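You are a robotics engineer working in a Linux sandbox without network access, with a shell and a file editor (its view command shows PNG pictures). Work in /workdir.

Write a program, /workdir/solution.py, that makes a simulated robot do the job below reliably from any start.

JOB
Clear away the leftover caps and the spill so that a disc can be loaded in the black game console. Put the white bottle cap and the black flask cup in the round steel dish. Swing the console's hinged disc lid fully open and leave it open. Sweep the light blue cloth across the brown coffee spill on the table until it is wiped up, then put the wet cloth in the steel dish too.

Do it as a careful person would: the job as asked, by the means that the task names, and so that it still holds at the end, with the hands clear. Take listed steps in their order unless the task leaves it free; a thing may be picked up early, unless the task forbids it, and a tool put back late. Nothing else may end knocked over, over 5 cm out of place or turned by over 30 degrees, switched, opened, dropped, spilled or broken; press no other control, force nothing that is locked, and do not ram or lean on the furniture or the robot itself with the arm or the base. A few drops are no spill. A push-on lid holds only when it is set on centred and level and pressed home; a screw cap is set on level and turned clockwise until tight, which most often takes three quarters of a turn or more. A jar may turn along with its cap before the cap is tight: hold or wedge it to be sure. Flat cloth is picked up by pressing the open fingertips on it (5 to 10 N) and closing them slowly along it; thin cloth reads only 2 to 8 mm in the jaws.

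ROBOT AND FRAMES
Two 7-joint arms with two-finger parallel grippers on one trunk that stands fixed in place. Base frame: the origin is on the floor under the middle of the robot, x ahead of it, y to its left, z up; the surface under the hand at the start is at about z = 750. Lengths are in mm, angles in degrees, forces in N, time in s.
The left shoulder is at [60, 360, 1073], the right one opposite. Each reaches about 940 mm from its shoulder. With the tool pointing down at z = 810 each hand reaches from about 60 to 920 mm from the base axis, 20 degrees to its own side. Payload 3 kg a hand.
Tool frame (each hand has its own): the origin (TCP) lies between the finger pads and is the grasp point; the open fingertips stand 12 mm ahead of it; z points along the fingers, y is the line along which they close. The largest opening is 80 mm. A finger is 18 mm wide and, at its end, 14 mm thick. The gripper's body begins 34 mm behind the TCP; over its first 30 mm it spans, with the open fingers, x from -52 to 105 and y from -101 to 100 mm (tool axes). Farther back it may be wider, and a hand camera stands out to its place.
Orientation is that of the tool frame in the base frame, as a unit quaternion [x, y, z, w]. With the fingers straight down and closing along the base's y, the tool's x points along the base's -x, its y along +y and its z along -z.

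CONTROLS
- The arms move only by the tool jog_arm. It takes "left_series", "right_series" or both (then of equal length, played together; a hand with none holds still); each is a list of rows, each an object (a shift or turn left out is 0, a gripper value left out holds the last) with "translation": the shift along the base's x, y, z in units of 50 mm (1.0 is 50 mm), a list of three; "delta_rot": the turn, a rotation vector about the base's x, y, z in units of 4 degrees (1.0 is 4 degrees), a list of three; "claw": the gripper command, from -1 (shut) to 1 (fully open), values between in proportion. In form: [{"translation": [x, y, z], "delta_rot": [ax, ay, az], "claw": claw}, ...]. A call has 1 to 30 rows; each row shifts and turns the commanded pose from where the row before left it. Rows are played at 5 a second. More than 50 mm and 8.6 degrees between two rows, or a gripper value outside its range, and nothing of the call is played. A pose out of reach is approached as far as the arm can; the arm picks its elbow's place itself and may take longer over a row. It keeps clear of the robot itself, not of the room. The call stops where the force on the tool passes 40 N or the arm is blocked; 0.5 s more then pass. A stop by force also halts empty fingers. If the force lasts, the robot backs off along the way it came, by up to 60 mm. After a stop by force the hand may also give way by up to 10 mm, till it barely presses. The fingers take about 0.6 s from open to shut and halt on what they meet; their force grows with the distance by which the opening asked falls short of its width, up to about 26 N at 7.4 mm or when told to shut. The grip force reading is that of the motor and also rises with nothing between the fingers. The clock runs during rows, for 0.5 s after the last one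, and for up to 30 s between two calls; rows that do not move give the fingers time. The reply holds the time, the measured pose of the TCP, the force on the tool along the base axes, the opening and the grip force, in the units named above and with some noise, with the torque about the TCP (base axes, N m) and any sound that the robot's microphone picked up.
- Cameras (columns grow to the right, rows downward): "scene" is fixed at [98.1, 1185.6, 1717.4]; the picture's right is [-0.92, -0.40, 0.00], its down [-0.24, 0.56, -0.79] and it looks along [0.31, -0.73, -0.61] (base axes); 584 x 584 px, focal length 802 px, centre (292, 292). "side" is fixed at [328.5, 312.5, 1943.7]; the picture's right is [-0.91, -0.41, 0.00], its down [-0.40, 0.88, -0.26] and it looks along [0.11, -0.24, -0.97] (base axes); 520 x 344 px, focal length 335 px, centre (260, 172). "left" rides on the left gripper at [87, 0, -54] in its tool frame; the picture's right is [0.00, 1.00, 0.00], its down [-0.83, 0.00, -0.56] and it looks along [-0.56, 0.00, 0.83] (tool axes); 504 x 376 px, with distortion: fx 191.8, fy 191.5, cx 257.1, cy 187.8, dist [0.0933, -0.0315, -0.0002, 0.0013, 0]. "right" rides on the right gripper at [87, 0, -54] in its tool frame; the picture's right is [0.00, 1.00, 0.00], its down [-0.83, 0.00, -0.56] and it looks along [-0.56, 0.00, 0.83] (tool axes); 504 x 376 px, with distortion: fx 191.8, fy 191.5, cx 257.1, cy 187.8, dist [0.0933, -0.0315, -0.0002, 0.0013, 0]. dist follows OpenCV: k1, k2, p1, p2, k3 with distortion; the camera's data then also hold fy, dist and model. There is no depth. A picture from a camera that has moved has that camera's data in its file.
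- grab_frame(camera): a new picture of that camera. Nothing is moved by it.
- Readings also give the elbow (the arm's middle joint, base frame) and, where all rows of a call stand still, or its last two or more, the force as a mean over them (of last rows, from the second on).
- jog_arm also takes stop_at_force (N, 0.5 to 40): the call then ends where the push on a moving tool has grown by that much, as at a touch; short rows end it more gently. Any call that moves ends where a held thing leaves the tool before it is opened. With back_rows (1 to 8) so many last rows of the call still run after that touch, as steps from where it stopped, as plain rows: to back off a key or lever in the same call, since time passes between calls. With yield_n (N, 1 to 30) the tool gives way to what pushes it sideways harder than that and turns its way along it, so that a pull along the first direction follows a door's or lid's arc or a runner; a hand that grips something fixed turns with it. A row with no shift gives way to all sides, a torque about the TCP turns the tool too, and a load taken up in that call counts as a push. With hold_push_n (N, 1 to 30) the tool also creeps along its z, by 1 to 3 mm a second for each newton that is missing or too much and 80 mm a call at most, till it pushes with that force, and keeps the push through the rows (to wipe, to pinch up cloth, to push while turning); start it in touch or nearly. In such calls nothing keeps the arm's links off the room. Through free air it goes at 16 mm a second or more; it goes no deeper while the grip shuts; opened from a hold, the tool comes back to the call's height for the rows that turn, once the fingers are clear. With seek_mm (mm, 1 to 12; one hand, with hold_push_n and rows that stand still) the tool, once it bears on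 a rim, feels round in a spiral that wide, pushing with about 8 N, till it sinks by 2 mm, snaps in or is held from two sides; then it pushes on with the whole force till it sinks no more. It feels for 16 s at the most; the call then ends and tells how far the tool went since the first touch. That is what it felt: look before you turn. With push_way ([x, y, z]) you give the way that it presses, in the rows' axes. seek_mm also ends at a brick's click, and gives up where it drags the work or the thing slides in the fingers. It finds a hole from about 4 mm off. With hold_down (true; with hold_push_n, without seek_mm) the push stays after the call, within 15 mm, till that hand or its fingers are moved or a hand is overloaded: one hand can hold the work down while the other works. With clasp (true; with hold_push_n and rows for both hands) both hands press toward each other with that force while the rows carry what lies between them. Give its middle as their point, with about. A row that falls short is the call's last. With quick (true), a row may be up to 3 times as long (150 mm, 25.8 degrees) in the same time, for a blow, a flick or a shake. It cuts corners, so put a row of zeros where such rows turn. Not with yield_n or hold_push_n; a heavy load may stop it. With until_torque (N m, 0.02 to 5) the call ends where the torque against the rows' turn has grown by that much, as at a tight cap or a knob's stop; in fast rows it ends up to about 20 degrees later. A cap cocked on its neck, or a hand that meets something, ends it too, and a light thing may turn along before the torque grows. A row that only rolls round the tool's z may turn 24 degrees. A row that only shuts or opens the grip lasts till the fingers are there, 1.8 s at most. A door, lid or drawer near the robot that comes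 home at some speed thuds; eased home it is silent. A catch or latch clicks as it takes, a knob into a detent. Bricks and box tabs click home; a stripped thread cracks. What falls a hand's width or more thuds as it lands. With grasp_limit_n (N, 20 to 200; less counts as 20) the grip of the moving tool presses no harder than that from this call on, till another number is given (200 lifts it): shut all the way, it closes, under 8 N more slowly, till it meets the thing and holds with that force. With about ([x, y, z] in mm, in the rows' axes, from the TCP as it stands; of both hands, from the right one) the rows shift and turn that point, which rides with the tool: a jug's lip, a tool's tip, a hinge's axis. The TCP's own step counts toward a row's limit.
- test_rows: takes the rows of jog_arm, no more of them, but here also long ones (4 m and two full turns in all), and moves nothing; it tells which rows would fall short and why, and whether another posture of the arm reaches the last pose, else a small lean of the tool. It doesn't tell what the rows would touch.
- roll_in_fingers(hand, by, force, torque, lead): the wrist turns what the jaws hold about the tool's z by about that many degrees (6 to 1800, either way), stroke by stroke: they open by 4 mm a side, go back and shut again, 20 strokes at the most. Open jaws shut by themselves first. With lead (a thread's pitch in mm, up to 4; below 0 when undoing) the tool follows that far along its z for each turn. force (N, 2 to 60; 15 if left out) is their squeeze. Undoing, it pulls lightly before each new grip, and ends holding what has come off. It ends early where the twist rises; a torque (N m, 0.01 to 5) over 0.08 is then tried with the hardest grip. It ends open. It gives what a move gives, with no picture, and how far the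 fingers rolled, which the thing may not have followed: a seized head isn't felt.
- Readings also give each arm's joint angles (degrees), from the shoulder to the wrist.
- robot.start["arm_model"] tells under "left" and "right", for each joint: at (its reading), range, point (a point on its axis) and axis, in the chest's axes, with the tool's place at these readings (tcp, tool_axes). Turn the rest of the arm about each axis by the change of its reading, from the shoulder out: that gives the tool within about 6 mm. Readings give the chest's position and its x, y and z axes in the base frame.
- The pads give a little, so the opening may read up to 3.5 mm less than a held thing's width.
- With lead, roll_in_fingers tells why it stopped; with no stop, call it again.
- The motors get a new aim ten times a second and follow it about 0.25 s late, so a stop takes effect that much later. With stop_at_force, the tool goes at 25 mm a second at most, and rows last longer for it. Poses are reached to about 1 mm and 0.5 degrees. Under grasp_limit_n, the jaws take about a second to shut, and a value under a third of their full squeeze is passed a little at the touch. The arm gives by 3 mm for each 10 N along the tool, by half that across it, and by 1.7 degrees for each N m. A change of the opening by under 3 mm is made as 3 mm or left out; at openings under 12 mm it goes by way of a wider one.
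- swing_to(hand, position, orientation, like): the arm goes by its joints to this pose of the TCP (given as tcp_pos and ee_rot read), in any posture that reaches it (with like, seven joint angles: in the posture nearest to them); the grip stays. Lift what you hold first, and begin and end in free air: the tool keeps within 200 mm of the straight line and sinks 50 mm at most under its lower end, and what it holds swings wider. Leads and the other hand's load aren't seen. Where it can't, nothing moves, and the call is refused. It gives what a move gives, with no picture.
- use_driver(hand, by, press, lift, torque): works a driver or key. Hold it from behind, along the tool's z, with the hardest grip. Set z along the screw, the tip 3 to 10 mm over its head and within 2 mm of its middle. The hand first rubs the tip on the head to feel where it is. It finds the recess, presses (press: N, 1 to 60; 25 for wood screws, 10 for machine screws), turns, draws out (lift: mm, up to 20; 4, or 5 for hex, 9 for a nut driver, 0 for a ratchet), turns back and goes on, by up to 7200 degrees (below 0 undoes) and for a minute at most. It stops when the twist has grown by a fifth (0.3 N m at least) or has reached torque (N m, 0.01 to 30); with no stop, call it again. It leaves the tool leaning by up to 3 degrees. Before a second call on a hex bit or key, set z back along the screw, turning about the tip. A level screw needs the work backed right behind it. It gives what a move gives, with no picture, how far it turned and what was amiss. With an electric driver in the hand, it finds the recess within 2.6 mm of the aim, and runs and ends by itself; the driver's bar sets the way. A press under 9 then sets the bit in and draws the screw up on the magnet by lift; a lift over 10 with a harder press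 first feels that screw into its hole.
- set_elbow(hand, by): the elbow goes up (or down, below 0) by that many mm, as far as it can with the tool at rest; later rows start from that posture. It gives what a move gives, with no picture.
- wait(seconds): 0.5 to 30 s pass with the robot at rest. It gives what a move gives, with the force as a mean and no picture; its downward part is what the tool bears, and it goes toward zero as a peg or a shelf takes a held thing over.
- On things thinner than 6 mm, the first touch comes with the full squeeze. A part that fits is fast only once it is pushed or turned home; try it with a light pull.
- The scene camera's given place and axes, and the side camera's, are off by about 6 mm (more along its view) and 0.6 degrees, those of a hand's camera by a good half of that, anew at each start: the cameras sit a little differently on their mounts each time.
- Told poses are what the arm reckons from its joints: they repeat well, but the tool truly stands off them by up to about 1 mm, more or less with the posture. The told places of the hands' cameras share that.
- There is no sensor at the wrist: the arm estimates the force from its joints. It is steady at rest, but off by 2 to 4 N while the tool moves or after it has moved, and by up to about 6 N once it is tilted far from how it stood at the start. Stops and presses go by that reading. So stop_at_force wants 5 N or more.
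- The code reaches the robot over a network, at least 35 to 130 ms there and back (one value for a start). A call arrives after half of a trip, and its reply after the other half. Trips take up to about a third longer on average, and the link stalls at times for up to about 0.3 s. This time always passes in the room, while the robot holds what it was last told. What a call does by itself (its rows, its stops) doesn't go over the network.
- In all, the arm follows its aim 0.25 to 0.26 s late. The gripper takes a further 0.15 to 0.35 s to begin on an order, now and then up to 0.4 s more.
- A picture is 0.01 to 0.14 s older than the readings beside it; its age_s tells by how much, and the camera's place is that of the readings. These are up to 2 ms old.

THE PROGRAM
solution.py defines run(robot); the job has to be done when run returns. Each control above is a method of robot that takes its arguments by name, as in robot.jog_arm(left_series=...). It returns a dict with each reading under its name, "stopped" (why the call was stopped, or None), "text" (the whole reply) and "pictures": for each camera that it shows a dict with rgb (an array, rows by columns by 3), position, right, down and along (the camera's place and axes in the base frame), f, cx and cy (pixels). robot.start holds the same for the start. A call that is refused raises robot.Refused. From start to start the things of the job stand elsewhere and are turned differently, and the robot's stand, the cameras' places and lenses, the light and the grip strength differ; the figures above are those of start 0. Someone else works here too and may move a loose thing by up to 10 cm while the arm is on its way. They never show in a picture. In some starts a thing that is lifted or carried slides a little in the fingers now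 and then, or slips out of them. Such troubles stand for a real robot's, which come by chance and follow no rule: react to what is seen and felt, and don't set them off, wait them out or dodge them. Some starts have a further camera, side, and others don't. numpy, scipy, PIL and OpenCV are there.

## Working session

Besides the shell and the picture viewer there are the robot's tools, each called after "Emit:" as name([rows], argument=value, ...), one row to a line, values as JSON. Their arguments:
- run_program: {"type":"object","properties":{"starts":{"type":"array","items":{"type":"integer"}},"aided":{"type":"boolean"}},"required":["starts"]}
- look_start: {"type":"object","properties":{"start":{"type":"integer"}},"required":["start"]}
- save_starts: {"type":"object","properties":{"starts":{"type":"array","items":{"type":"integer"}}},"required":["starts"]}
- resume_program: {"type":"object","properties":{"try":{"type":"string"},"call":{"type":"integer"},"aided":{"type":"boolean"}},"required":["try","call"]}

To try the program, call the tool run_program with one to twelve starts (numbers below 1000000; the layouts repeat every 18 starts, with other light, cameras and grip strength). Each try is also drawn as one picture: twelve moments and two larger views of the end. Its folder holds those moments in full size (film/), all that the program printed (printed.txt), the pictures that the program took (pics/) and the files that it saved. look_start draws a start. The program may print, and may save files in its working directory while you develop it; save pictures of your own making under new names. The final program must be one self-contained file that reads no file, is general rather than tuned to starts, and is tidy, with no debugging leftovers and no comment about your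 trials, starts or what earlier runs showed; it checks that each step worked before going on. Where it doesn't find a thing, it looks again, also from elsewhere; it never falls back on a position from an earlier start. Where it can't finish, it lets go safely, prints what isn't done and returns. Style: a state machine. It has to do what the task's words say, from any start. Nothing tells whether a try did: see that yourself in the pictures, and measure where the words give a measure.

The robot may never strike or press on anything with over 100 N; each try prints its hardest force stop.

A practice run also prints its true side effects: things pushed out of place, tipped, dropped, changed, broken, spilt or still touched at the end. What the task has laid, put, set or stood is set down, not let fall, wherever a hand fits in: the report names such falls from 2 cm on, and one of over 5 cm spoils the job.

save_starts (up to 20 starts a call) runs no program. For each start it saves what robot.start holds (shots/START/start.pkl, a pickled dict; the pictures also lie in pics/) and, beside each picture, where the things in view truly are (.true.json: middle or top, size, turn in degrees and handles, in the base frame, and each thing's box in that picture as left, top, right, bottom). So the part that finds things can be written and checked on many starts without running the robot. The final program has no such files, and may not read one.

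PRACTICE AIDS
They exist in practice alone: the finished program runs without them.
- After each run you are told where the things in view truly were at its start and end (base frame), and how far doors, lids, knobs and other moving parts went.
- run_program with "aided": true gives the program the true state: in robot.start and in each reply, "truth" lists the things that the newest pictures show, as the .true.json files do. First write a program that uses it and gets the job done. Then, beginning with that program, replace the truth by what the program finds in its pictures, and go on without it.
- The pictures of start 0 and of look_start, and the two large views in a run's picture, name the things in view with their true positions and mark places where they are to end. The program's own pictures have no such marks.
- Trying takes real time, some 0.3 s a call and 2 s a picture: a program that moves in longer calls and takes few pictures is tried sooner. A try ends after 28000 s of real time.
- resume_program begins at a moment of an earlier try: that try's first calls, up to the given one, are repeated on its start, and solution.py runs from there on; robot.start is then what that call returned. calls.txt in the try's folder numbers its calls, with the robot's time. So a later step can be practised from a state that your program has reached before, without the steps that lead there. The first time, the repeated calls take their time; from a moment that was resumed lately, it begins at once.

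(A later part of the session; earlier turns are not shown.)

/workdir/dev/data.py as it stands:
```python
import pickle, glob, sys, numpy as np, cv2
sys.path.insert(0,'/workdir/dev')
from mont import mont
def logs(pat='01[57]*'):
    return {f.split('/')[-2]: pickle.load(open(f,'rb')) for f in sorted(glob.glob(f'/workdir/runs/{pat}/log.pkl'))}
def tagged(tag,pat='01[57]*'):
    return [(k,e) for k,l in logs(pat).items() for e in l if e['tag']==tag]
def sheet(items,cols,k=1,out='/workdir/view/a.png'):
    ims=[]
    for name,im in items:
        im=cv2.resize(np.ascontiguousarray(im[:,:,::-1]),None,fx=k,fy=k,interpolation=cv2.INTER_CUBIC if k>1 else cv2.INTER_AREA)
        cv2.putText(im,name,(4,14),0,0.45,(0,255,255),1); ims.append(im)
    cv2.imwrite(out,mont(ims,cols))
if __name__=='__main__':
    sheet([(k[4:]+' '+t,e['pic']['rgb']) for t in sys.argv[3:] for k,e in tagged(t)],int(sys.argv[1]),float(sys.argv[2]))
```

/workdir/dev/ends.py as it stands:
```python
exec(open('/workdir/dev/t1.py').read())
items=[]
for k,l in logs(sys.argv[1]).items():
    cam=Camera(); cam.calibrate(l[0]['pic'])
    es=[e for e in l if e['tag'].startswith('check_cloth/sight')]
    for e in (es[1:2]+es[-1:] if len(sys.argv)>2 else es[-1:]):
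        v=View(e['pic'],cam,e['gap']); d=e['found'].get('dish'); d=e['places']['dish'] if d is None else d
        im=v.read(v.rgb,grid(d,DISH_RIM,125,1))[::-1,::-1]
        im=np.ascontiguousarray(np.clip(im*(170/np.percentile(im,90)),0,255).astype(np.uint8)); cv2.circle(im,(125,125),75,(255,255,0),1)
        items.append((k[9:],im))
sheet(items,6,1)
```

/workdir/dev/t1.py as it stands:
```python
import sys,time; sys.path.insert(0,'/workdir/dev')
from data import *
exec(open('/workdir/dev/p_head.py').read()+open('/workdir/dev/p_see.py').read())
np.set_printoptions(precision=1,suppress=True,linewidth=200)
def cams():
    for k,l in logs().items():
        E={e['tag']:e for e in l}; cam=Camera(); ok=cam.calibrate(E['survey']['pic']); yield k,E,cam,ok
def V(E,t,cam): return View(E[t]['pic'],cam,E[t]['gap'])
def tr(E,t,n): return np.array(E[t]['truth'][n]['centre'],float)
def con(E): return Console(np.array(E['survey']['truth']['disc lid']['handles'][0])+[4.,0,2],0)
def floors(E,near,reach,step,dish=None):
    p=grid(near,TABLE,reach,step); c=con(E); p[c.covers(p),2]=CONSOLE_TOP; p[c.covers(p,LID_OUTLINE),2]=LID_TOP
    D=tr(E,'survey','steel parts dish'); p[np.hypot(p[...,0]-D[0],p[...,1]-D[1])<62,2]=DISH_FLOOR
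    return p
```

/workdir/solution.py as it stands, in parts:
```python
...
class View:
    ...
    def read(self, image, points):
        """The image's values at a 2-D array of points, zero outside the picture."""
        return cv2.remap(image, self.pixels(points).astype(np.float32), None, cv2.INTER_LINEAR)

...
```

Emit:
run_program(starts=[116,117,118,119,120,130])

```text
start 116: the program ran to its end; ended at 212 s after 109 calls; force stops 0; side effects: none; picture: runs/040_start116/film.png
truly, at the start (base frame, mm): bottle cap middle [750.0, 170.0, 819.0], turned -90.0 degrees; steel parts dish middle [357.0, -162.0, 771.0], turned -171.0 degrees; flask cup middle [820.0, 220.0, 844.0], turned -90.0 degrees; disc lid middle [796.0, 203.0, 809.0], turned to -0.0 degrees (shut 0.0, open 100.0); microfibre cloth middle [350.0, 428.0, 753.0], its own corners [[254.0, 511.0, 754.0], [266.0, 333.0, 753.0], [445.0, 345.0, 755.0], [434.0, 524.0, 753.0]], 100% lying open; alcohol bottle middle [527.0, -238.0, 846.0], turned -38.0 degrees; hook pick middle [545.0, -55.0, 758.0], turned 1.0 degrees; wooden toothpick middle [515.0, -102.0, 751.0], turned 13.0 degrees; cotton bud middle [520.0, -8.0, 752.0], turned 17.0 degrees; small glass dish middle [575.0, -145.0, 767.0], turned -90.0 degrees; torch button middle [495.0, 120.0, 770.0], slid to -0.0 (shut 0.0, open 2.0); pocket torch middle [495.0, 135.0, 760.0], turned -90.0 degrees; monitor screen middle [890.0, 570.0, 988.0], turned to -0.0 degrees (shut -3.0, open 12.0); video lead middle [662.0, 402.0, 754.0]; right thumb stick middle [557.0, 641.0, 791.0], turned to 0.0 degrees (shut 0.0, open 20.0); right stick dome middle [557.0, 641.0, 778.0], turned to -0.0 degrees (shut 0.0, open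 20.0)
truly, at the end (base frame, mm): bottle cap middle [402.0, -140.0, 773.0], turned -94.0 degrees; steel parts dish middle [359.0, -159.0, 771.0], turned -172.0 degrees; flask cup middle [344.0, -139.0, 797.0], turned -145.0 degrees; disc lid middle [889.0, 203.0, 890.0], turned to 100.0 degrees (shut 0.0, open 100.0); microfibre cloth middle [367.0, -188.0, 788.0], its own corners [[372.0, -169.0, 767.0], [338.0, -176.0, 833.0], [396.0, -178.0, 766.0], [427.0, -154.0, 807.0]], 22% lying open; flowered mug middle [559.0, -620.0, 802.0], turned -131.0 degrees; torch button middle [495.0, 120.0, 770.0], slid to -0.0 (shut 0.0, open 2.0); pocket torch middle [495.0, 135.0, 760.0], turned -90.0 degrees; console video plug middle [565.0, 247.0, 755.0], turned -140.0 degrees; alcohol bottle middle [527.0, -238.0, 846.0], turned -38.0 degrees
truly, parts that move: disc lid turns from 0 (shut) to 100 (open) degrees: -0 at the start, -0 to 100 on the way, 100 at the end; torch button slides from 0 (shut) to 2 (open) mm: -0 at the start, -0 to -0 on the way, -0 at the end; monitor screen turns from -3 (shut) to 12 (open) degrees: -0 at the start, -0 to -0 on the way, -0 at the end; right thumb stick turns from 0 (shut) to 20 (open) degrees: 0 at the start, 0 to 0 on the way, 0 at the end; right stick dome turns from 0 (shut) to 20 (open) degrees: -0 at the start, -0 to -0 on the way, -0 at the end; number four button slides from 0 (shut) to 2 (open) mm: -0 at the start, -0 to -0 on the way, -0 at the end; blue case lid turns from 0 (shut) to 178 (open) degrees: -0 at the start, -0 to -0 on the way, -0 at the end; console power button slides from 0 (shut) to 2 (open) mm: -0 at the start, -0 to -0 on the way, -0 at the end
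cloth in/out 6988 908 101.0
cloth in/out 7140 224 90.0
All done.
13 CAPS LID CLOTH tuck lid 97.3 pics 22

start 117: the program ran to its end; ended at 134 s after 87 calls; force stops 0; side effects: none; picture: runs/040_start117/film.png
truly, at the start (base frame, mm): bottle cap middle [750.0, 220.0, 819.0], turned -90.0 degrees; steel parts dish middle [353.0, -77.0, 771.0], turned 23.0 degrees; flask cup middle [820.0, 270.0, 844.0], turned -90.0 degrees; disc lid middle [796.0, 253.0, 809.0], turned to -0.0 degrees (shut 0.0, open 100.0); microfibre cloth middle [350.0, 478.0, 753.0], its own corners [[254.0, 561.0, 754.0], [266.0, 383.0, 753.0], [445.0, 395.0, 755.0], [434.0, 574.0, 753.0]], 100% lying open; hook pick middle [545.0, -5.0, 758.0], turned 1.0 degrees; wooden toothpick middle [515.0, -52.0, 751.0], turned 13.0 degrees; small glass dish middle [575.0, -95.0, 767.0], turned -90.0 degrees; cotton bud middle [520.0, 42.0, 752.0], turned 17.0 degrees; alcohol bottle middle [589.0, -306.0, 846.0], turned 161.0 degrees; torch button middle [495.0, 170.0, 770.0], slid to -0.0 (shut 0.0, open 2.0); console power plug middle [657.0, 102.0, 779.0], turned -90.0 degrees; console power button middle [722.0, 116.0, 807.0], slid to -0.0 (shut 0.0, open 2.0); console power cord middle [692.0, 46.0, 763.0]; pocket torch middle [495.0, 185.0, 760.0], turned -90.0 degrees
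truly, at the end (base frame, mm): bottle cap middle [373.0, -148.0, 773.0], turned -154.0 degrees; steel parts dish middle [351.0, -106.0, 771.0], turned 17.0 degrees; flask cup middle [820.0, 270.0, 844.0], turned -90.0 degrees; disc lid middle [796.0, 253.0, 809.0], turned to -0.0 degrees (shut 0.0, open 100.0); microfibre cloth middle [350.0, 478.0, 753.0], its own corners [[254.0, 561.0, 754.0], [266.0, 383.0, 753.0], [445.0, 395.0, 755.0], [434.0, 574.0, 753.0]], 100% lying open; flowered mug middle [559.0, -570.0, 802.0], turned -132.0 degrees; pocket torch middle [495.0, 185.0, 760.0], turned -90.0 degrees; console video plug middle [565.0, 297.0, 755.0], turned -140.0 degrees; alcohol bottle middle [589.0, -306.0, 846.0], turned 161.0 degrees; cotton bud middle [520.0, 42.0, 752.0], turned 17.0 degrees; console power plug middle [657.0, 102.0, 779.0], turned -90.0 degrees; hook pick middle [545.0, -5.0, 758.0], turned 1.0 degrees; console power button middle [722.0, 116.0, 807.0], slid to -0.0 (shut 0.0, open 2.0)
truly, parts that move: disc lid turns from 0 (shut) to 100 (open) degrees: -0 at the start, -0 to -0 on the way, -0 at the end; torch button slides from 0 (shut) to 2 (open) mm: -0 at the start, -0 to -0 on the way, -0 at the end; console power button slides from 0 (shut) to 2 (open) mm: -0 at the start, -0 to -0 on the way, -0 at the end; blue case lid turns from 0 (shut) to 178 (open) degrees: -0 at the start, -0 to -0 on the way, -0 at the end; power strip switch turns from -12 (shut) to 12 (open) degrees: 12 at the start, 12 to 12 on the way, 12 at the end
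put_cap: stopped in row 7 (left hand): the held thing left the tool; the commanded pose is now the measured one
   5 take_cap/sight cup None
take_cap: the fingers met something above the cap
   7 take_cap/sight cup None
take_cap: the fingers met something above the cap
   9 take_cap/sight cup None
   11 take_cap/sight cup None
   13 take_cap/sight cup None
   15 take_cap/sight cup None
   17 take_cap/sight cup None
   19 take_cap/sight cup None
   21 take_cap/sight cup None
   23 take_cap/sight cup None
   25 take_cap/sight cup None
Not done: put the bottle cap in the dish; put the flask cup in the dish; open the disc lid; wipe up the spill; put the cloth in the dish
13 take_cap put_cap take_cap take_cap take_cap take_cap take_cap take_cap take_cap take_cap take_cap take_cap take_cap lid 0.0 pics 27

start 118: the program ran to its end; ended at 212 s after 105 calls; force stops 0; side effects: none; picture: runs/040_start118/film.png
truly, at the start (base frame, mm): bottle cap middle [800.0, 120.0, 819.0], turned -90.0 degrees; steel parts dish middle [390.0, -88.0, 771.0], turned 173.0 degrees; flask cup middle [870.0, 170.0, 844.0], turned -90.0 degrees; disc lid middle [846.0, 153.0, 809.0], turned to -0.0 degrees (shut 0.0, open 100.0); microfibre cloth middle [400.0, 378.0, 753.0], its own corners [[304.0, 461.0, 754.0], [316.0, 283.0, 753.0], [495.0, 295.0, 755.0], [484.0, 474.0, 753.0]], 100% lying open; right thumb stick middle [607.0, 591.0, 791.0], turned to 0.0 degrees (shut 0.0, open 20.0); right stick dome middle [607.0, 591.0, 778.0], turned to -0.0 degrees (shut 0.0, open 20.0); number four button middle [582.0, 606.0, 779.0], slid to -0.0 (shut 0.0, open 2.0); number three button middle [582.0, 625.0, 779.0], slid to -0.0 (shut 0.0, open 2.0);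 video lead middle [712.0, 351.0, 754.0]; hook pick middle [595.0, -105.0, 758.0], turned 1.0 degrees; link button middle [606.0, 635.0, 779.0], slid to -0.0 (shut 0.0, open 2.0); small usb plug middle [676.0, 548.0, 754.0], turned 175.0 degrees; number two button middle [582.0, 644.0, 779.0], slid to -0.0 (shut 0.0, open 2.0); wooden toothpick middle [565.0, -152.0, 751.0], turned 13.0 degrees; cotton bud middle [570.0, -58.0, 752.0], turned 17.0 degrees
truly, at the end (base frame, mm): bottle cap middle [433.0, -69.0, 773.0], turned -94.0 degrees; steel parts dish middle [392.0, -85.0, 771.0], turned 170.0 degrees; flask cup middle [375.0, -67.0, 797.0], turned -134.0 degrees; disc lid middle [940.0, 153.0, 890.0], turned to 100.0 degrees (shut 0.0, open 100.0); microfibre cloth middle [400.0, -115.0, 789.0], its own corners [[451.0, -82.0, 780.0], [374.0, -105.0, 768.0], [437.0, -93.0, 767.0], [473.0, -94.0, 798.0]], 24% lying open; flowered mug middle [609.0, -670.0, 802.0], turned -132.0 degrees; torch button middle [545.0, 70.0, 770.0], slid to -0.0 (shut 0.0, open 2.0); pocket torch middle [545.0, 85.0, 760.0], turned -90.0 degrees; console video plug middle [615.0, 197.0, 755.0], turned -140.0 degrees
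truly, parts that move: disc lid turns from 0 (shut) to 100 (open) degrees: -0 at the start, -0 to 100 on the way, 100 at the end; right thumb stick turns from 0 (shut) to 20 (open) degrees: 0 at the start, 0 to 0 on the way, 0 at the end; right stick dome turns from 0 (shut) to 20 (open) degrees: -0 at the start, -0 to -0 on the way, -0 at the end; number four button slides from 0 (shut) to 2 (open) mm: -0 at the start, -0 to -0 on the way, -0 at the end; number three button slides from 0 (shut) to 2 (open) mm: -0 at the start, -0 to -0 on the way, -0 at the end; link button slides from 0 (shut) to 2 (open) mm: -0 at the start, -0 to -0 on the way, -0 at the end; number two button slides from 0 (shut) to 2 (open) mm: -0 at the start, -0 to -0 on the way, -0 at the end; number one button slides from 0 (shut) to 2 (open) mm: -0 at the start, -0 to -0 on the way, -0 at the end
cloth in/out 7732 788 98.0
cloth in/out 7540 132 85.0
All done.
13 CAPS LID CLOTH tuck lid 98.3 pics 22

start 119: the program ran to its end; ended at 244 s after 119 calls; force stops 0; side effects: none; picture: runs/040_start119/film.png
truly, at the start (base frame, mm): bottle cap middle [750.0, 170.0, 819.0], turned -90.0 degrees; steel parts dish middle [357.0, -99.0, 771.0], turned -140.0 degrees; flask cup middle [820.0, 220.0, 844.0], turned -90.0 degrees; disc lid middle [796.0, 203.0, 809.0], turned to -0.0 degrees (shut 0.0, open 100.0); microfibre cloth middle [350.0, 428.0, 753.0], its own corners [[254.0, 511.0, 754.0], [266.0, 333.0, 753.0], [445.0, 345.0, 755.0], [434.0, 524.0, 753.0]], 100% lying open; right thumb stick middle [557.0, 641.0, 791.0], turned to 0.0 degrees (shut 0.0, open 20.0); monitor screen middle [890.0, 570.0, 988.0], turned to -0.0 degrees (shut -3.0,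 open 12.0); right stick dome middle [557.0, 641.0, 778.0], turned to 0.0 degrees (shut 0.0, open 20.0); hook pick middle [545.0, -55.0, 758.0], turned 1.0 degrees; video lead middle [662.0, 402.0, 754.0]; number four button middle [532.0, 657.0, 779.0], slid to -0.0 (shut 0.0, open 2.0); torch button middle [495.0, 120.0, 770.0], slid to -0.0 (shut 0.0, open 2.0); cotton bud middle [520.0, -8.0, 752.0], turned 17.0 degrees; number three button middle [532.0, 676.0, 779.0], slid to -0.0 (shut 0.0, open 2.0); small usb plug middle [626.0, 598.0, 754.0], turned 175.0 degrees; wooden toothpick middle [515.0, -102.0, 751.0], turned 13.0 degrees
truly, at the end (base frame, mm): bottle cap middle [394.0, -80.0, 773.0], turned -133.0 degrees; steel parts dish middle [357.0, -97.0, 771.0], turned -142.0 degrees; flask cup middle [336.0, -84.0, 797.0], turned -139.0 degrees; disc lid middle [889.0, 203.0, 890.0], turned to 100.0 degrees (shut 0.0, open 100.0); microfibre cloth middle [357.0, -122.0, 806.0], its own corners [[370.0, -50.0, 798.0], [338.0, -109.0, 838.0], [392.0, -117.0, 767.0], [434.0, -94.0, 794.0]], 33% lying open; flowered mug middle [559.0, -620.0, 802.0], turned -131.0 degrees; torch button middle [495.0, 120.0, 770.0], slid to -0.0 (shut 0.0, open 2.0); pocket torch middle [495.0, 135.0, 760.0], turned -90.0 degrees; console video plug middle [565.0, 247.0, 755.0], turned -140.0 degrees
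truly, parts that move: disc lid turns from 0 (shut) to 100 (open) degrees: -0 at the start, -0 to 100 on the way, 100 at the end; right thumb stick turns from 0 (shut) to 20 (open) degrees: 0 at the start, 0 to 0 on the way, 0 at the end; monitor screen turns from -3 (shut) to 12 (open) degrees: -0 at the start, -0 to -0 on the way, -0 at the end; right stick dome turns from 0 (shut) to 20 (open) degrees: 0 at the start, 0 to 0 on the way, 0 at the end; number four button slides from 0 (shut) to 2 (open) mm: -0 at the start, -0 to -0 on the way, -0 at the end; torch button slides from 0 (shut) to 2 (open) mm: -0 at the start, -0 to -0 on the way, -0 at the end; number three button slides from 0 (shut) to 2 (open) mm: -0 at the start, -0 to -0 on the way, -0 at the end; link button slides from 0 (shut) to 2 (open) mm: -0 at the start, -0 to -0 on the way, -0 at the end
put_cap: stopped in row 7 (left hand): the held thing left the tool; the commanded pose is now the measured one
   5 take_cap/sight cap None
   7 take_cap/sight cup None
cloth in/out 12268 72 82.0
All done.
14 take_cap put_cap CAPS LID CLOTH lid 98.0 pics 25

start 120: the program ran to its end; ended at 209 s after 105 calls; force stops 0; side effects: none; picture: runs/040_start120/film.png
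truly, at the start (base frame, mm): bottle cap middle [750.0, 170.0, 819.0], turned -90.0 degrees; steel parts dish middle [305.0, -27.0, 771.0], turned -156.0 degrees; flask cup middle [820.0, 220.0, 844.0], turned -90.0 degrees; disc lid middle [796.0, 203.0, 809.0], turned to -0.0 degrees (shut 0.0, open 100.0); microfibre cloth middle [350.0, 428.0, 753.0], its own corners [[254.0, 511.0, 754.0], [266.0, 333.0, 753.0], [445.0, 345.0, 755.0], [434.0, 524.0, 753.0]], 100% lying open; right thumb stick middle [557.0, 641.0, 791.0], turned to 0.0 degrees (shut 0.0, open 20.0); console video plug middle [565.0, 247.0, 755.0], turned -140.0 degrees; right stick dome middle [557.0, 641.0, 778.0], turned to -0.0 degrees (shut 0.0, open 20.0); hook pick middle [545.0, -55.0, 758.0], turned 1.0 degrees; video lead middle [662.0, 402.0, 754.0]; number four button middle [532.0, 656.0, 779.0], slid to -0.0 (shut 0.0, open 2.0); cotton bud middle [520.0, -8.0, 752.0], turned 17.0 degrees
truly, at the end (base frame, mm): bottle cap middle [338.0, -15.0, 773.0], turned -90.0 degrees; steel parts dish middle [302.0, -21.0, 771.0], turned -154.0 degrees; flask cup middle [284.0, -5.0, 797.0], turned -141.0 degrees; disc lid middle [890.0, 203.0, 890.0], turned to 100.0 degrees (shut 0.0, open 100.0); microfibre cloth middle [332.0, -37.0, 793.0], its own corners [[325.0, -64.0, 766.0], [318.0, 29.0, 802.0], [274.0, -78.0, 783.0], [363.0, -74.0, 815.0]], 26% lying open; flowered mug middle [559.0, -620.0, 802.0], turned -131.0 degrees; torch button middle [495.0, 120.0, 770.0], slid to -0.0 (shut 0.0, open 2.0); pocket torch middle [495.0, 135.0, 760.0], turned -90.0 degrees; console video plug middle [565.0, 247.0, 755.0], turned -140.0 degrees; alcohol bottle middle [589.0, -279.0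, 846.0], turned 42.0 degrees
truly, parts that move: disc lid turns from 0 (shut) to 100 (open) degrees: -0 at the start, -0 to 100 on the way, 100 at the end; right thumb stick turns from 0 (shut) to 20 (open) degrees: 0 at the start, 0 to 0 on the way, 0 at the end; right stick dome turns from 0 (shut) to 20 (open) degrees: -0 at the start, -0 to -0 on the way, -0 at the end; number four button slides from 0 (shut) to 2 (open) mm: -0 at the start, -0 to -0 on the way, -0 at the end; console power button slides from 0 (shut) to 2 (open) mm: -0 at the start, -0 to -0 on the way, -0 at the end; torch button slides from 0 (shut) to 2 (open) mm: -0 at the start, -0 to -0 on the way, -0 at the end; power strip switch turns from -12 (shut) to 12 (open) degrees: 12 at the start, 12 to 12 on the way, 12 at the end; monitor power button slides from 0 (shut) to 2 (open) mm: -0 at the start, -0 to -0 on the way, -0 at the end
cloth in/out 7520 1084 92.0
cloth in/out 7936 708 92.0
All done.
13 CAPS LID CLOTH tuck lid 98.1 pics 22

start 130: the program ran to its end; ended at 209 s after 105 calls; force stops 0; side effects: none; picture: runs/040_start130/film.png
truly, at the start (base frame, mm): bottle cap middle [750.0, 120.0, 819.0], turned -90.0 degrees; steel parts dish middle [290.0, -217.0, 771.0], turned 156.0 degrees; flask cup middle [820.0, 170.0, 844.0], turned -90.0 degrees; disc lid middle [796.0, 153.0, 809.0], turned to -0.0 degrees (shut 0.0, open 100.0); microfibre cloth middle [350.0, 378.0, 753.0], its own corners [[254.0, 461.0, 754.0], [266.0, 283.0, 753.0], [445.0, 295.0, 755.0], [434.0, 474.0, 753.0]], 100% lying open
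truly, at the end (base frame, mm): bottle cap middle [333.0, -219.0, 773.0], turned -110.0 degrees; steel parts dish middle [292.0, -214.0, 771.0], turned 154.0 degrees; flask cup middle [283.0, -191.0, 797.0], turned -153.0 degrees; disc lid middle [890.0, 153.0, 890.0], turned to 100.0 degrees (shut 0.0, open 100.0); microfibre cloth middle [283.0, -252.0, 793.0], its own corners [[311.0, -231.0, 767.0], [264.0, -225.0, 767.0], [338.0, -249.0, 768.0], [359.0, -245.0, 795.0]], 19% lying open; flowered mug middle [559.0, -670.0, 802.0], turned -132.0 degrees; torch button middle [495.0, 70.0, 770.0], slid to -0.0 (shut 0.0, open 2.0); console video plug middle [565.0, 197.0, 755.0], turned -140.0 degrees; pocket torch middle [495.0, 85.0, 760.0], turned -90.0 degrees; alcohol bottle middle [582.0, -292.0, 846.0], turned -156.0 degrees
truly, parts that move: disc lid turns from 0 (shut) to 100 (open) degrees: -0 at the start, -0 to 100 on the way, 100 at the end; console power button slides from 0 (shut) to 2 (open) mm: -0 at the start, -0 to -0 on the way, -0 at the end; torch button slides from 0 (shut) to 2 (open) mm: -0 at the start, -0 to -0 on the way, -0 at the end; power strip switch turns from -12 (shut) to 12 (open) degrees: 12 at the start, 12 to 12 on the way, 12 at the end; blue case lid turns from 0 (shut) to 178 (open) degrees: -0 at the start, -0 to -0 on the way, -0 at the end; monitor power button slides from 0 (shut) to 2 (open) mm: -0 at the start, -0 to -0 on the way, -0 at the end; disc spindle turns from 0 (shut) to 360 (open) degrees: -0 at the start, -0 to -0 on the way, -0 at the end; right stick dome turns from 0 (shut) to 20 (open) degrees: 0 at the start, 0 to 0 on the way, 0 at the end
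cloth in/out 6288 300 92.0
All done.
12 CAPS LID CLOTH lid 97.7 pics 22
```

```bash
cd /workdir; python3 dev/ends.py '040*' x
```

```text
(no output)
```

View /workdir/view/a.png

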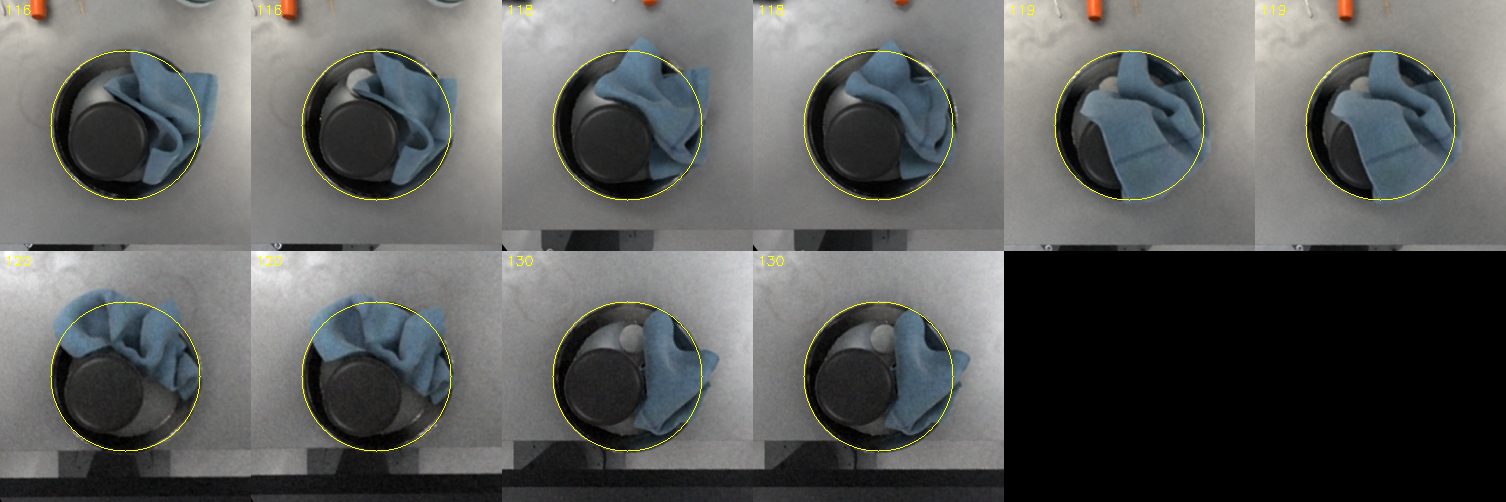

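```bash
cd /workdir; cp dev/p_*.py keep/; cp solution.py keep/v3.py
cat > dev/u8.py <<'E'
exec(open('/workdir/dev/t1.py').read())
items=[]
for pat,idx in (('040*117',(5,6,7,8,9,10)),('040*119',(5,6,7))):
    l=list(logs(pat).values())[0]
    for i in idx:
        e=l[i]; print(pat,i,e['tag'],e['pos'],Rotation.from_quat(e['quat']).as_euler('yzx',degrees=True),e['found'],e['places']['cap'],e['places']['dish'])
        items.append((pat[4:]+' %d'%i,np.clip(e['pic']['rgb']*1.2,0,255).astype(np.uint8)))
sheet(items[:4]+items[5:],4,0.75)
E
python3 dev/u8.py; sed -n '16,26p' runs/040_start117/calls.txt | tr '\n' ';'; echo; sed -n '16,26p' runs/040_start119/calls.txt | tr '\n' ';'
```

```text
040*117 5 take_cap/sight [ 401.9 -152.   954.9] [-155.9   -0.4    0. ] {'cap': array([ 375. , -111.9,  764. ]), 'cup': None} [ 377.  -114.4  764. ] [354.2 -80.    0. ]
040*117 6 take_cap/still_there [ 361.7 -104.1  853.8] [168.1 -30.1  -0.2] {'cap': array([ 373.3, -111.1,  764. ])} [ 375.  -111.9  764. ] [354.2 -80.    0. ]
040*117 7 take_cap/sight [ 397.5 -148.4  954.2] [-156.2    0.     0.4] {'cap': array([ 375. , -129.6,  764. ]), 'cup': None} [ 373.3 -111.1  764. ] [354.2 -80.    0. ]
040*117 8 take_cap/still_there [ 361.5 -122.4  853.6] [168.3 -30.1  -0.1] {'cap': array([ 373.4, -129.6,  764. ])} [ 375.  -129.6  764. ] [354.2 -80.    0. ]
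040*117 9 take_cap/sight [ 397.8 -167.2  954.2] [-156.1   -0.3    0.3] {'cap': array([ 375.4, -148.3,  750. ]), 'cup': None} [ 373.4 -129.6  764. ] [354.2 -80.    0. ]
040*117 10 take_cap/still_there [ 361.2 -141.2  839.3] [167.9 -30.   -0.2] {'cap': array([ 387.3, -158.9,  750. ])} [ 375.4 -148.3  750. ] [354.2 -80.    0. ]
040*119 5 take_cap/sight [ 405.3 -172.   954.8] [-156.1    0.2    0.3] {'cap': None} [ 380.4 -133.8  764. ] [357.5 -99.7   0. ]
040*119 6 take_cap/sight/search [ 440.1  -89.4 1060.2] [-164.5  -45.2   -0.5] {'cap': array([ 392.8, -107.6,  764. ])} [ 380.4 -133.8  764. ] [357.5 -99.7   0. ]
040*119 7 take_cap/sight [ 419.  -145.   954.9] [-155.9    0.2    0.3] {'cap': array([ 393.7, -107.5,  764. ]), 'cup': None} [ 392.8 -107.6  764. ] [357.5 -99.7   0. ]
16 23.7 s jog_arm;17 27.1 s jog_arm;18 29.2 s jog_arm;19 30.0 s jog_arm;20 31.2 s jog_arm;21 35.9 s jog_arm;22 38.3 s jog_arm;23 38.3 s grab_frame;24 38.6 s test_rows;25 41.2 s jog_arm;26 41.3 s grab_frame;
16 23.2 s jog_arm;17 26.4 s jog_arm;18 28.5 s jog_arm;19 29.3 s jog_arm;20 30.5 s jog_arm;21 35.2 s jog_arm;22 37.6 s jog_arm;23 37.6 s grab_frame;24 39.9 s jog_arm;25 39.9 s grab_frame;26 42.0 s jog_arm;
```

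View /workdir/view/a.png

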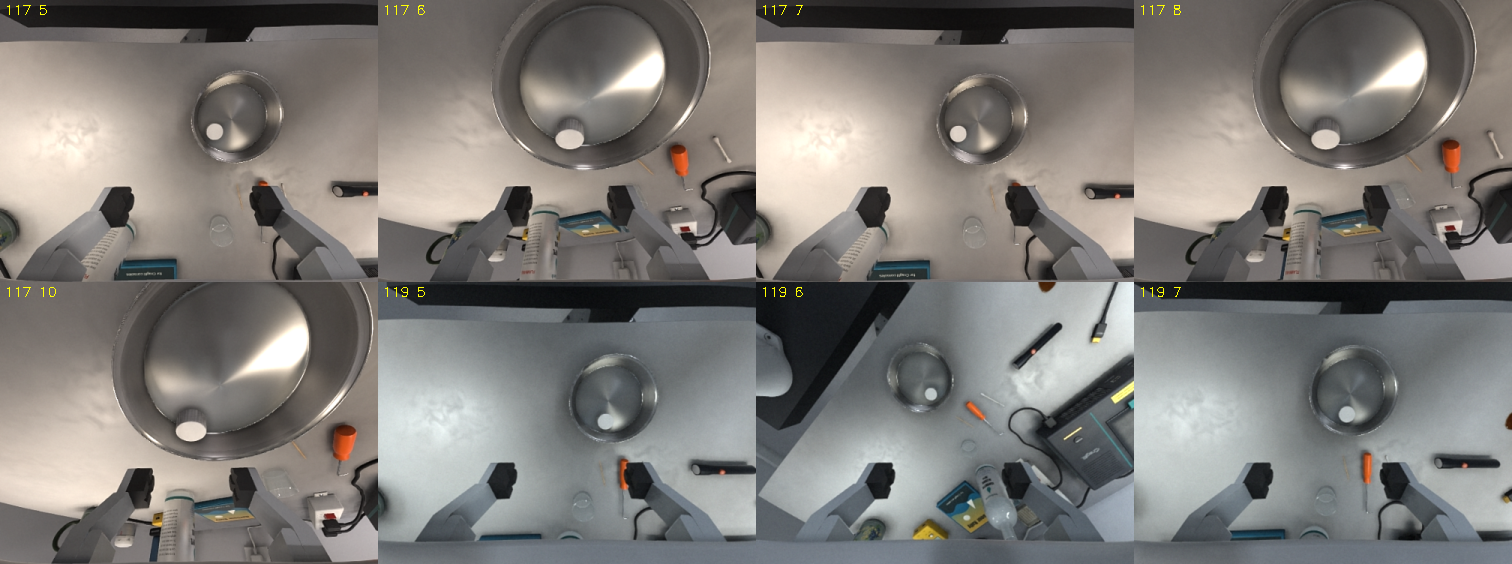

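```bash
cd /workdir && cat dev/p_head.py dev/p_see.py
```

```text
"""Clear the caps off the game console, open its disc lid, wipe up the spill, put the cloth away.

The left hand does the work and finds everything with its own camera; the right hand is parked.
Lengths are in mm and angles in degrees, in the robot's base frame.
"""
import contextlib
import itertools
import math
from collections import Counter, namedtuple

import cv2
import numpy as np
from scipy import ndimage
from scipy.optimize import minimize
from scipy.spatial.transform import Rotation

UP = np.array([0.0, 0.0, 1.0])
SHOULDER = np.array([60.0, 360.0, 0.0])
TABLE = 750.0
CRUISE = TABLE + 215    # at this height the fingers pass over everything on the table

# Shapes of the things.
CAP_RADIUS, CAP_HEIGHT = 15.0, 18.0
CUP_RADIUS, CUP_TOP_RADIUS, CUP_HEIGHT = 37.0, 33.0, 66.0
DISH_RADIUS, DISH_RIM = 75.0, TABLE + 42
DISH_FLOOR_RADIUS, DISH_FLOOR = 58.0, TABLE + 14
CLOTH_SIDE, CLOTH_TOP = 180.0, TABLE + 4
CONSOLE_TOP, LID_TOP, TAB_TOP, HINGE_HEIGHT = TABLE + 56, TABLE + 61, TABLE + 66, TABLE + 60
TAB_TO_HINGE = 162.0
CONSOLE_OUTLINE = (-45.0, 173.0, -183.0, 81.0)    # from the tab's middle: backward, then leftward
LID_OUTLINE = (5.0, 162.0, -78.0, 78.0)

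# Colours: hue from, hue to, least saturation.
TEAL, YELLOW, BLUE, BROWN = (160, 193, 0.18), (40, 75, 0.10), (192, 222, 0.16), (10, 38, 0.45)


def unit(heading):
    return np.array([math.cos(math.radians(heading)), math.sin(math.radians(heading)), 0.0])


def bearing(vector):
    return math.degrees(math.atan2(vector[1], vector[0]))


def at(point, z):
    return np.array([point[0], point[1], z], float)


def apart(a, b):
    return math.hypot(a[0] - b[0], a[1] - b[1])


def aim(tilt=0.0, heading=0.0):
    """Tool orientation: fingers down, leaning by tilt toward heading, closing across it."""
    return Rotation.from_euler('yz', [180 - tilt, heading], degrees=True)


# ---------------------------------------------------------------------------------------------
# Seeing

Blob = namedtuple('Blob', 'centre area length width heading points')


class Camera:
    """The left hand's camera, with its mounting error and colour cast taken out."""

    # Outline of one open finger pad in the camera's axes; the other pad mirrors it.
    PAD = np.array([(41.6, 25.5), (32.7, 25.7), (31.0, 31.3), (31.3, 35.7), (33.4, 40.5), (35.1, 46.2), (42.2, 46.4), (47.8, 37.7)])
    PAD_DEPTH = 79.6

    def __init__(self):
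        self.shift, self.turn, self.white = np.zeros(3), np.eye(3), np.ones(3)

    def calibrate(self, picture):
        """Fit the dark pads' outline to a picture taken with open jaws; tell whether it fits."""
        pixels = picture['rgb'][::3, ::3].reshape(-1, 3).astype(float)
        pixels = pixels[(pixels.min(1) > 30) & (pixels.max(1) < 235)]
        self.white = 1 / np.median(pixels / pixels[:, 1:2], axis=0)

        grey = cv2.GaussianBlur(picture['rgb'].mean(2), (0, 0), 0.8)
        image = np.log(grey / np.percentile(grey, 80) + 0.1)
        sides = np.roll(self.PAD, -1, axis=0) - self.PAD
        normals = sides[:, ::-1] * [-1, 1] / np.linalg.norm(sides, axis=1)[:, None]
        bands = []
        for offset in (-0.6, 0.6):
            band = np.vstack([self.PAD + part * sides + offset * normals for part in np.linspace(0.1, 0.9, 6)])
            band = np.c_[band, np.full(len(band), self.PAD_DEPTH)]
            bands.append(np.vstack([band, band * [-1, 1, 1]]))

        def misfit(error):
            turn = Rotation.from_euler('z', error[3], degrees=True).as_matrix()
            uv = project(picture, (np.array(bands) - error[:3]) @ turn.T)
            inner, outer = ndimage.map_coordinates(image, [uv[..., 1], uv[..., 0]], order=1)
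            return 0.005 * error[3] ** 2 - np.tanh((outer - inner) / 0.8).mean()

        guesses = itertools.product(np.arange(-8, 9), np.arange(-8, 9), np.arange(-12, 13, 3), [0])
        guess = np.array(min(guesses, key=misfit), float)
        fit = minimize(misfit, guess, method='Nelder-Mead',
                       options={'initial_simplex': np.vstack([guess, guess + 0.7 * np.eye(4)]), 'xatol': 0.02})
        self.shift, self.turn = fit.x[:3], Rotation.from_euler('z', fit.x[3], degrees=True).as_matrix()
        return -fit.fun > 0.45


def project(picture, points):
    """Pixels of points given in the camera's axes; points out of its field land far outside."""
    k1, k2, p1, p2, k3 = picture['dist']
    depth = np.maximum(points[..., 2], 1.0)
    x, y = points[..., 0] / depth, points[..., 1] / depth
    r2 = x * x + y * y
    radial = np.where(r2 < 2.8, 1 + r2 * (k1 + r2 * (k2 + r2 * k3)), 10.0)
    u = x * radial + 2 * p1 * x * y + p2 * (r2 + 2 * x * x)
    v = y * radial + p1 * (r2 + 2 * y * y) + 2 * p2 * x * y
    return np.stack([picture['cx'] + picture['f'] * u, picture['cy'] + picture['fy'] * v], -1)


class View:
    """One picture, to be read at points of the base frame."""

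    def __init__(self, picture, camera, gap):
        told = np.array([picture['right'], picture['down'], picture['along']], float)
        self.picture = picture
        self.axes = camera.turn @ told
        self.eye = np.array(picture['position'], float) + camera.shift @ told
        self.rgb = (picture['rgb'] * camera.white).astype(np.float32)
        self.grey = cv2.GaussianBlur(self.rgb.mean(2), (0, 0), 0.7)
        self.log = np.log(self.grey + 12)
        self.clear = np.ones(self.grey.shape, np.float32)
        for side in (-1, 1):
            finger = [(0.8 * gap - 12, 48), (0.8 * gap + 68, 48), (gap + 175, 188), (gap + 20, 188),
                      (0.8 * gap - 12, 112)]
            corners = [(picture['cx'] + side * u, picture['cy'] + v) for u, v in finger]
            cv2.fillPoly(self.clear, [np.array(corners, np.int32)], 0)
        self.clear[-22:] = 0

    def pixels(self, points):
        return project(self.picture, (points - self.eye) @ self.axes.T).clip(-99, 999)

    def read(self, image, points):
        """The image's values at a 2-D array of points, zero outside the picture."""
        return cv2.remap(image, self.pixels(points).astype(np.float32), None, cv2.INTER_LINEAR)

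    def sees(self, points):
        return self.read(self.clear, points) > 0.99

    def shows(self, colour, points):
        hue, saturation, value = cv2.split(cv2.cvtColor(self.read(self.rgb, points), cv2.COLOR_RGB2HSV))
        return (hue > colour[0]) & (hue < colour[1]) & (saturation > colour[2]) & (value > 20)

    def blobs(self, colour, z, near, reach, step):
        """Patches of a colour, measured as lying level at height z, the largest first."""
        points = grid(near, z, reach, step)
        labels, _ = ndimage.label(ndimage.binary_opening(self.shows(colour, points) & self.sees(points)))
        chromas, found = np.ptp(self.read(self.rgb, points), axis=2), []
        for number, box in enumerate(ndimage.find_objects(labels), 1):
            inside, chroma = labels[box] == number, chromas[box]
            inside = ndimage.binary_fill_holes(inside & (chroma > 0.4 * np.median(chroma[inside])))
            if inside.sum() >= 12:
                found.append(measure(points[box][inside], step))
        return sorted(found, key=lambda blob: -blob.area)

    def ring(self, near, z, reach, step, radius):
        """For each grid point, how well edges follow a level circle round it, where the cloth hides none (0 to 1)."""
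        margin = int(radius / step) + 4
        points = grid(near, z, reach + margin * step, step)
        image = cv2.GaussianBlur(self.read(self.log, points), (0, 0), 0.8)
        cloth = ndimage.binary_opening(self.shows(BLUE, points), iterations=2)
        usable = ndimage.binary_erosion(self.sees(points) & ~cloth, iterations=3)
        slope = (np.gradient(image, axis=0) + 1j * np.gradient(image, axis=1)) * usable
        edges = slope ** 2 / (np.abs(slope) ** 2 + 0.02 ** 2)
        offsets = np.arange(-margin, margin + 1) * step
        spoke = offsets[:, None] + 1j * offsets[None, :] + 1e-6
        band = np.exp(-0.5 * ((np.abs(spoke) - radius) / step) ** 2)
        band /= band.sum()
        kernel = band * (spoke / np.abs(spoke)) ** 2
        score = cv2.filter2D(edges.real, -1, kernel.real) + cv2.filter2D(edges.imag, -1, kernel.imag)
        score /= 1 - np.minimum(cv2.filter2D(cloth.astype(float), -1, band), 0.4)
        return score[margin:-margin, margin:-margin]


def grid(near, z, reach, step):
    count = int(round(reach / step))
    offsets = np.arange(-count, count + 1) * step
    x, y = np.meshgrid(near[0] + offsets, near[1] + offsets, indexing='ij')
    return np.stack([x, y, np.full(x.shape, float(z))], -1)


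def measure(points, step):
    centre = points.mean(0)
    spread, axes = np.linalg.eigh(np.cov(points[:, :2].T))
    width, length = np.sqrt(12 * np.maximum(spread, 0))
    return Blob(centre, len(points) * step ** 2, length, width, bearing(axes[:, 1]), points)


def peak(score, points):
    """The place and height of a score map's summit."""
    row, column = np.unravel_index(score.argmax(), score.shape)
    box = np.s_[max(row - 2, 0):row + 3, max(column - 2, 0):column + 3]
    weights = np.maximum(score[box] - 0.85 * score.max(), 0) + 1e-9
    return np.average(points[box].reshape(-1, 3), axis=0, weights=weights.ravel()), score.max()


class Console(namedtuple('Console', 'tab heading')):
    """The console's place: the middle of the shut lid's tab, and the way from there to the hinge."""

    def point(self, back, left, z):
        return at(self.tab + back * unit(self.heading) + left * unit(self.heading + 90), z)

    def on_lid(self, angle, radius, above=0.0):
        """A point that rides on the lid, so far from the hinge, with the lid open by angle."""
        sine, cosine = math.sin(math.radians(angle)), math.cos(math.radians(angle))
        return self.point(TAB_TO_HINGE - radius * cosine + above * sine, 0,
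                          HINGE_HEIGHT + radius * sine + above * cosine)

    def covers(self, points, outline=CONSOLE_OUTLINE):
        back, left = (points - self.tab) @ unit(self.heading), (points - self.tab) @ unit(self.heading + 90)
        return (back > outline[0]) & (back < outline[1]) & (left > outline[2]) & (left < outline[3])


def find_console(view, near, reach, step):
    """The console is known by the lid's teal tab with the yellow label just before it."""
    labels = [b for b in view.blobs(YELLOW, CONSOLE_TOP, near, reach, step) if 70 < b.length < 110 and b.width < 32]
    tabs = [b for b in view.blobs(TEAL, TAB_TOP + 1, near, reach, step) if 38 < b.length < 64 and 10 < b.width < 32]
    for label in labels:
        for tab in tabs:
            if apart(tab.centre, label.centre) < 40:
                across = unit(label.heading + 90)
                return Console(tab.centre, bearing(across * np.sign(across @ (tab.centre - label.centre))))
    return None


def find_dish(view, near, reach, step):
    score = (0.65 * view.ring(near, DISH_RIM, reach, step, DISH_RADIUS - 1)
             + 0.35 * view.ring(near, DISH_FLOOR, reach, step, DISH_FLOOR_RADIUS))
    return peak(score, grid(near, 0, reach, step))


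def find_cap(view, feet):
    """The cap's top is an even, colourless disc, brighter than what lies all round it."""
    points = feet + CAP_HEIGHT * UP
    spokes = [unit(angle) for angle in range(0, 360, 20)]
    inner = np.array([view.read(view.log, points + (CAP_RADIUS - 2.5) * s) for s in spokes])
    outer = np.array([view.read(view.log, points + (CAP_RADIUS + 2.5) * s) for s in spokes])
    score = np.tanh((inner - outer) / 0.5).mean(0) - inner.std(0)
    rgb = view.read(view.rgb, points)
    score *= (rgb.min(2) > 0.8 * rgb.max(2)) & view.sees(points)
    return peak(score, feet)


def find_cup(view, feet, step):
    """The cup stands mouth down: a blunt cone, darker than what lies behind its outline."""
    centres = feet.reshape(-1, 1, 3)
    x, y, height = np.moveaxis(view.eye - centres, -1, 0)
    overhang = CUP_TOP_RADIUS * height - CUP_RADIUS * (height - CUP_HEIGHT)
    half = np.arccos(np.clip(overhang / (CUP_HEIGHT * np.hypot(x, y) + 1), -1, 1))

    # The outline runs along the near foot, up one side, round the far top and down the other side.
    foot, side, top = np.linspace(-0.9, 0.9, 9), np.linspace(0.1, 0.85, 7), np.linspace(-0.92, 0.92, 13)
    angle = np.arctan2(y, x) + np.hstack([half * foot, half + 0 * side, np.pi + (np.pi - half) * top, 0 * side - half])
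    level = np.r_[0 * foot, side, 1 + 0 * top, side[::-1]][:, None]
    radius = CUP_RADIUS + (CUP_TOP_RADIUS - CUP_RADIUS) * level - 3 * (level == 1)
    outward = np.stack([np.cos(angle), np.sin(angle), 0 * angle], -1)
    outline = centres + radius * outward + CUP_HEIGHT * level * UP
    across = max(step, 1.5) * (outward + (1.0 * (level == 1) - (level == 0)) * UP)

    pixels = view.pixels(outline)
    length = np.linalg.norm(np.roll(pixels, 1, axis=1) - np.roll(pixels, -1, axis=1), axis=2) + 0.1
    contrast = np.tanh((view.read(view.log, outline + across) - view.read(view.log, outline - across)) / 0.4)
    contrast *= view.sees(outline + across) & view.sees(outline - across)
    score = np.average(contrast, axis=1, weights=length).reshape(feet.shape[:2])
    middle = view.read(view.rgb, feet + 0.5 * CUP_HEIGHT * UP)
    return peak(score * (np.ptp(middle, axis=2) < 20), feet)


def find_cloth(view, near, reach, step):
    """The cloth is the largest light blue patch on the table, flat or crumpled."""
    for blob in view.blobs(BLUE, CLOTH_TOP, near, reach, step):
        rgb = np.median(view.read(view.rgb, blob.points[None, ::7])[0], axis=0)
        if 4000 < blob.area < 45000 and blob.length < 300 and 0.2 < 1 - rgb[0] / rgb[2] < 0.5:
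            return blob
    return None


def find_spill(view, near, reach, step, least_area):
    """Coffee is brown: of the hue of orange things, but darker than the table round it."""
    for blob in view.blobs(BROWN, TABLE, near, reach, step):
        red = np.median(view.read(view.rgb, blob.points[None])[0, :, 0])
        table = np.percentile(view.read(view.grey, grid(blob.centre, TABLE, 60, 4)), 70)
        if least_area < blob.area < 12000 and red < 0.8 * table:
            return blob
    return None


def lid_angle(view, console):
    """How far the lid stands open, told by where on its arc the teal tab shows; None if nowhere."""
    angles = np.arange(-8, 116)
    across = np.arange(-18, 19, 4)[:, None] * unit(console.heading + 90)
    points = np.array([console.on_lid(angle, TAB_TO_HINGE + 2, 4) + across for angle in angles])
    teal = view.shows(TEAL, points).mean(1) > 0.6
    return float(np.median(angles[teal])) if teal.any() else None
```

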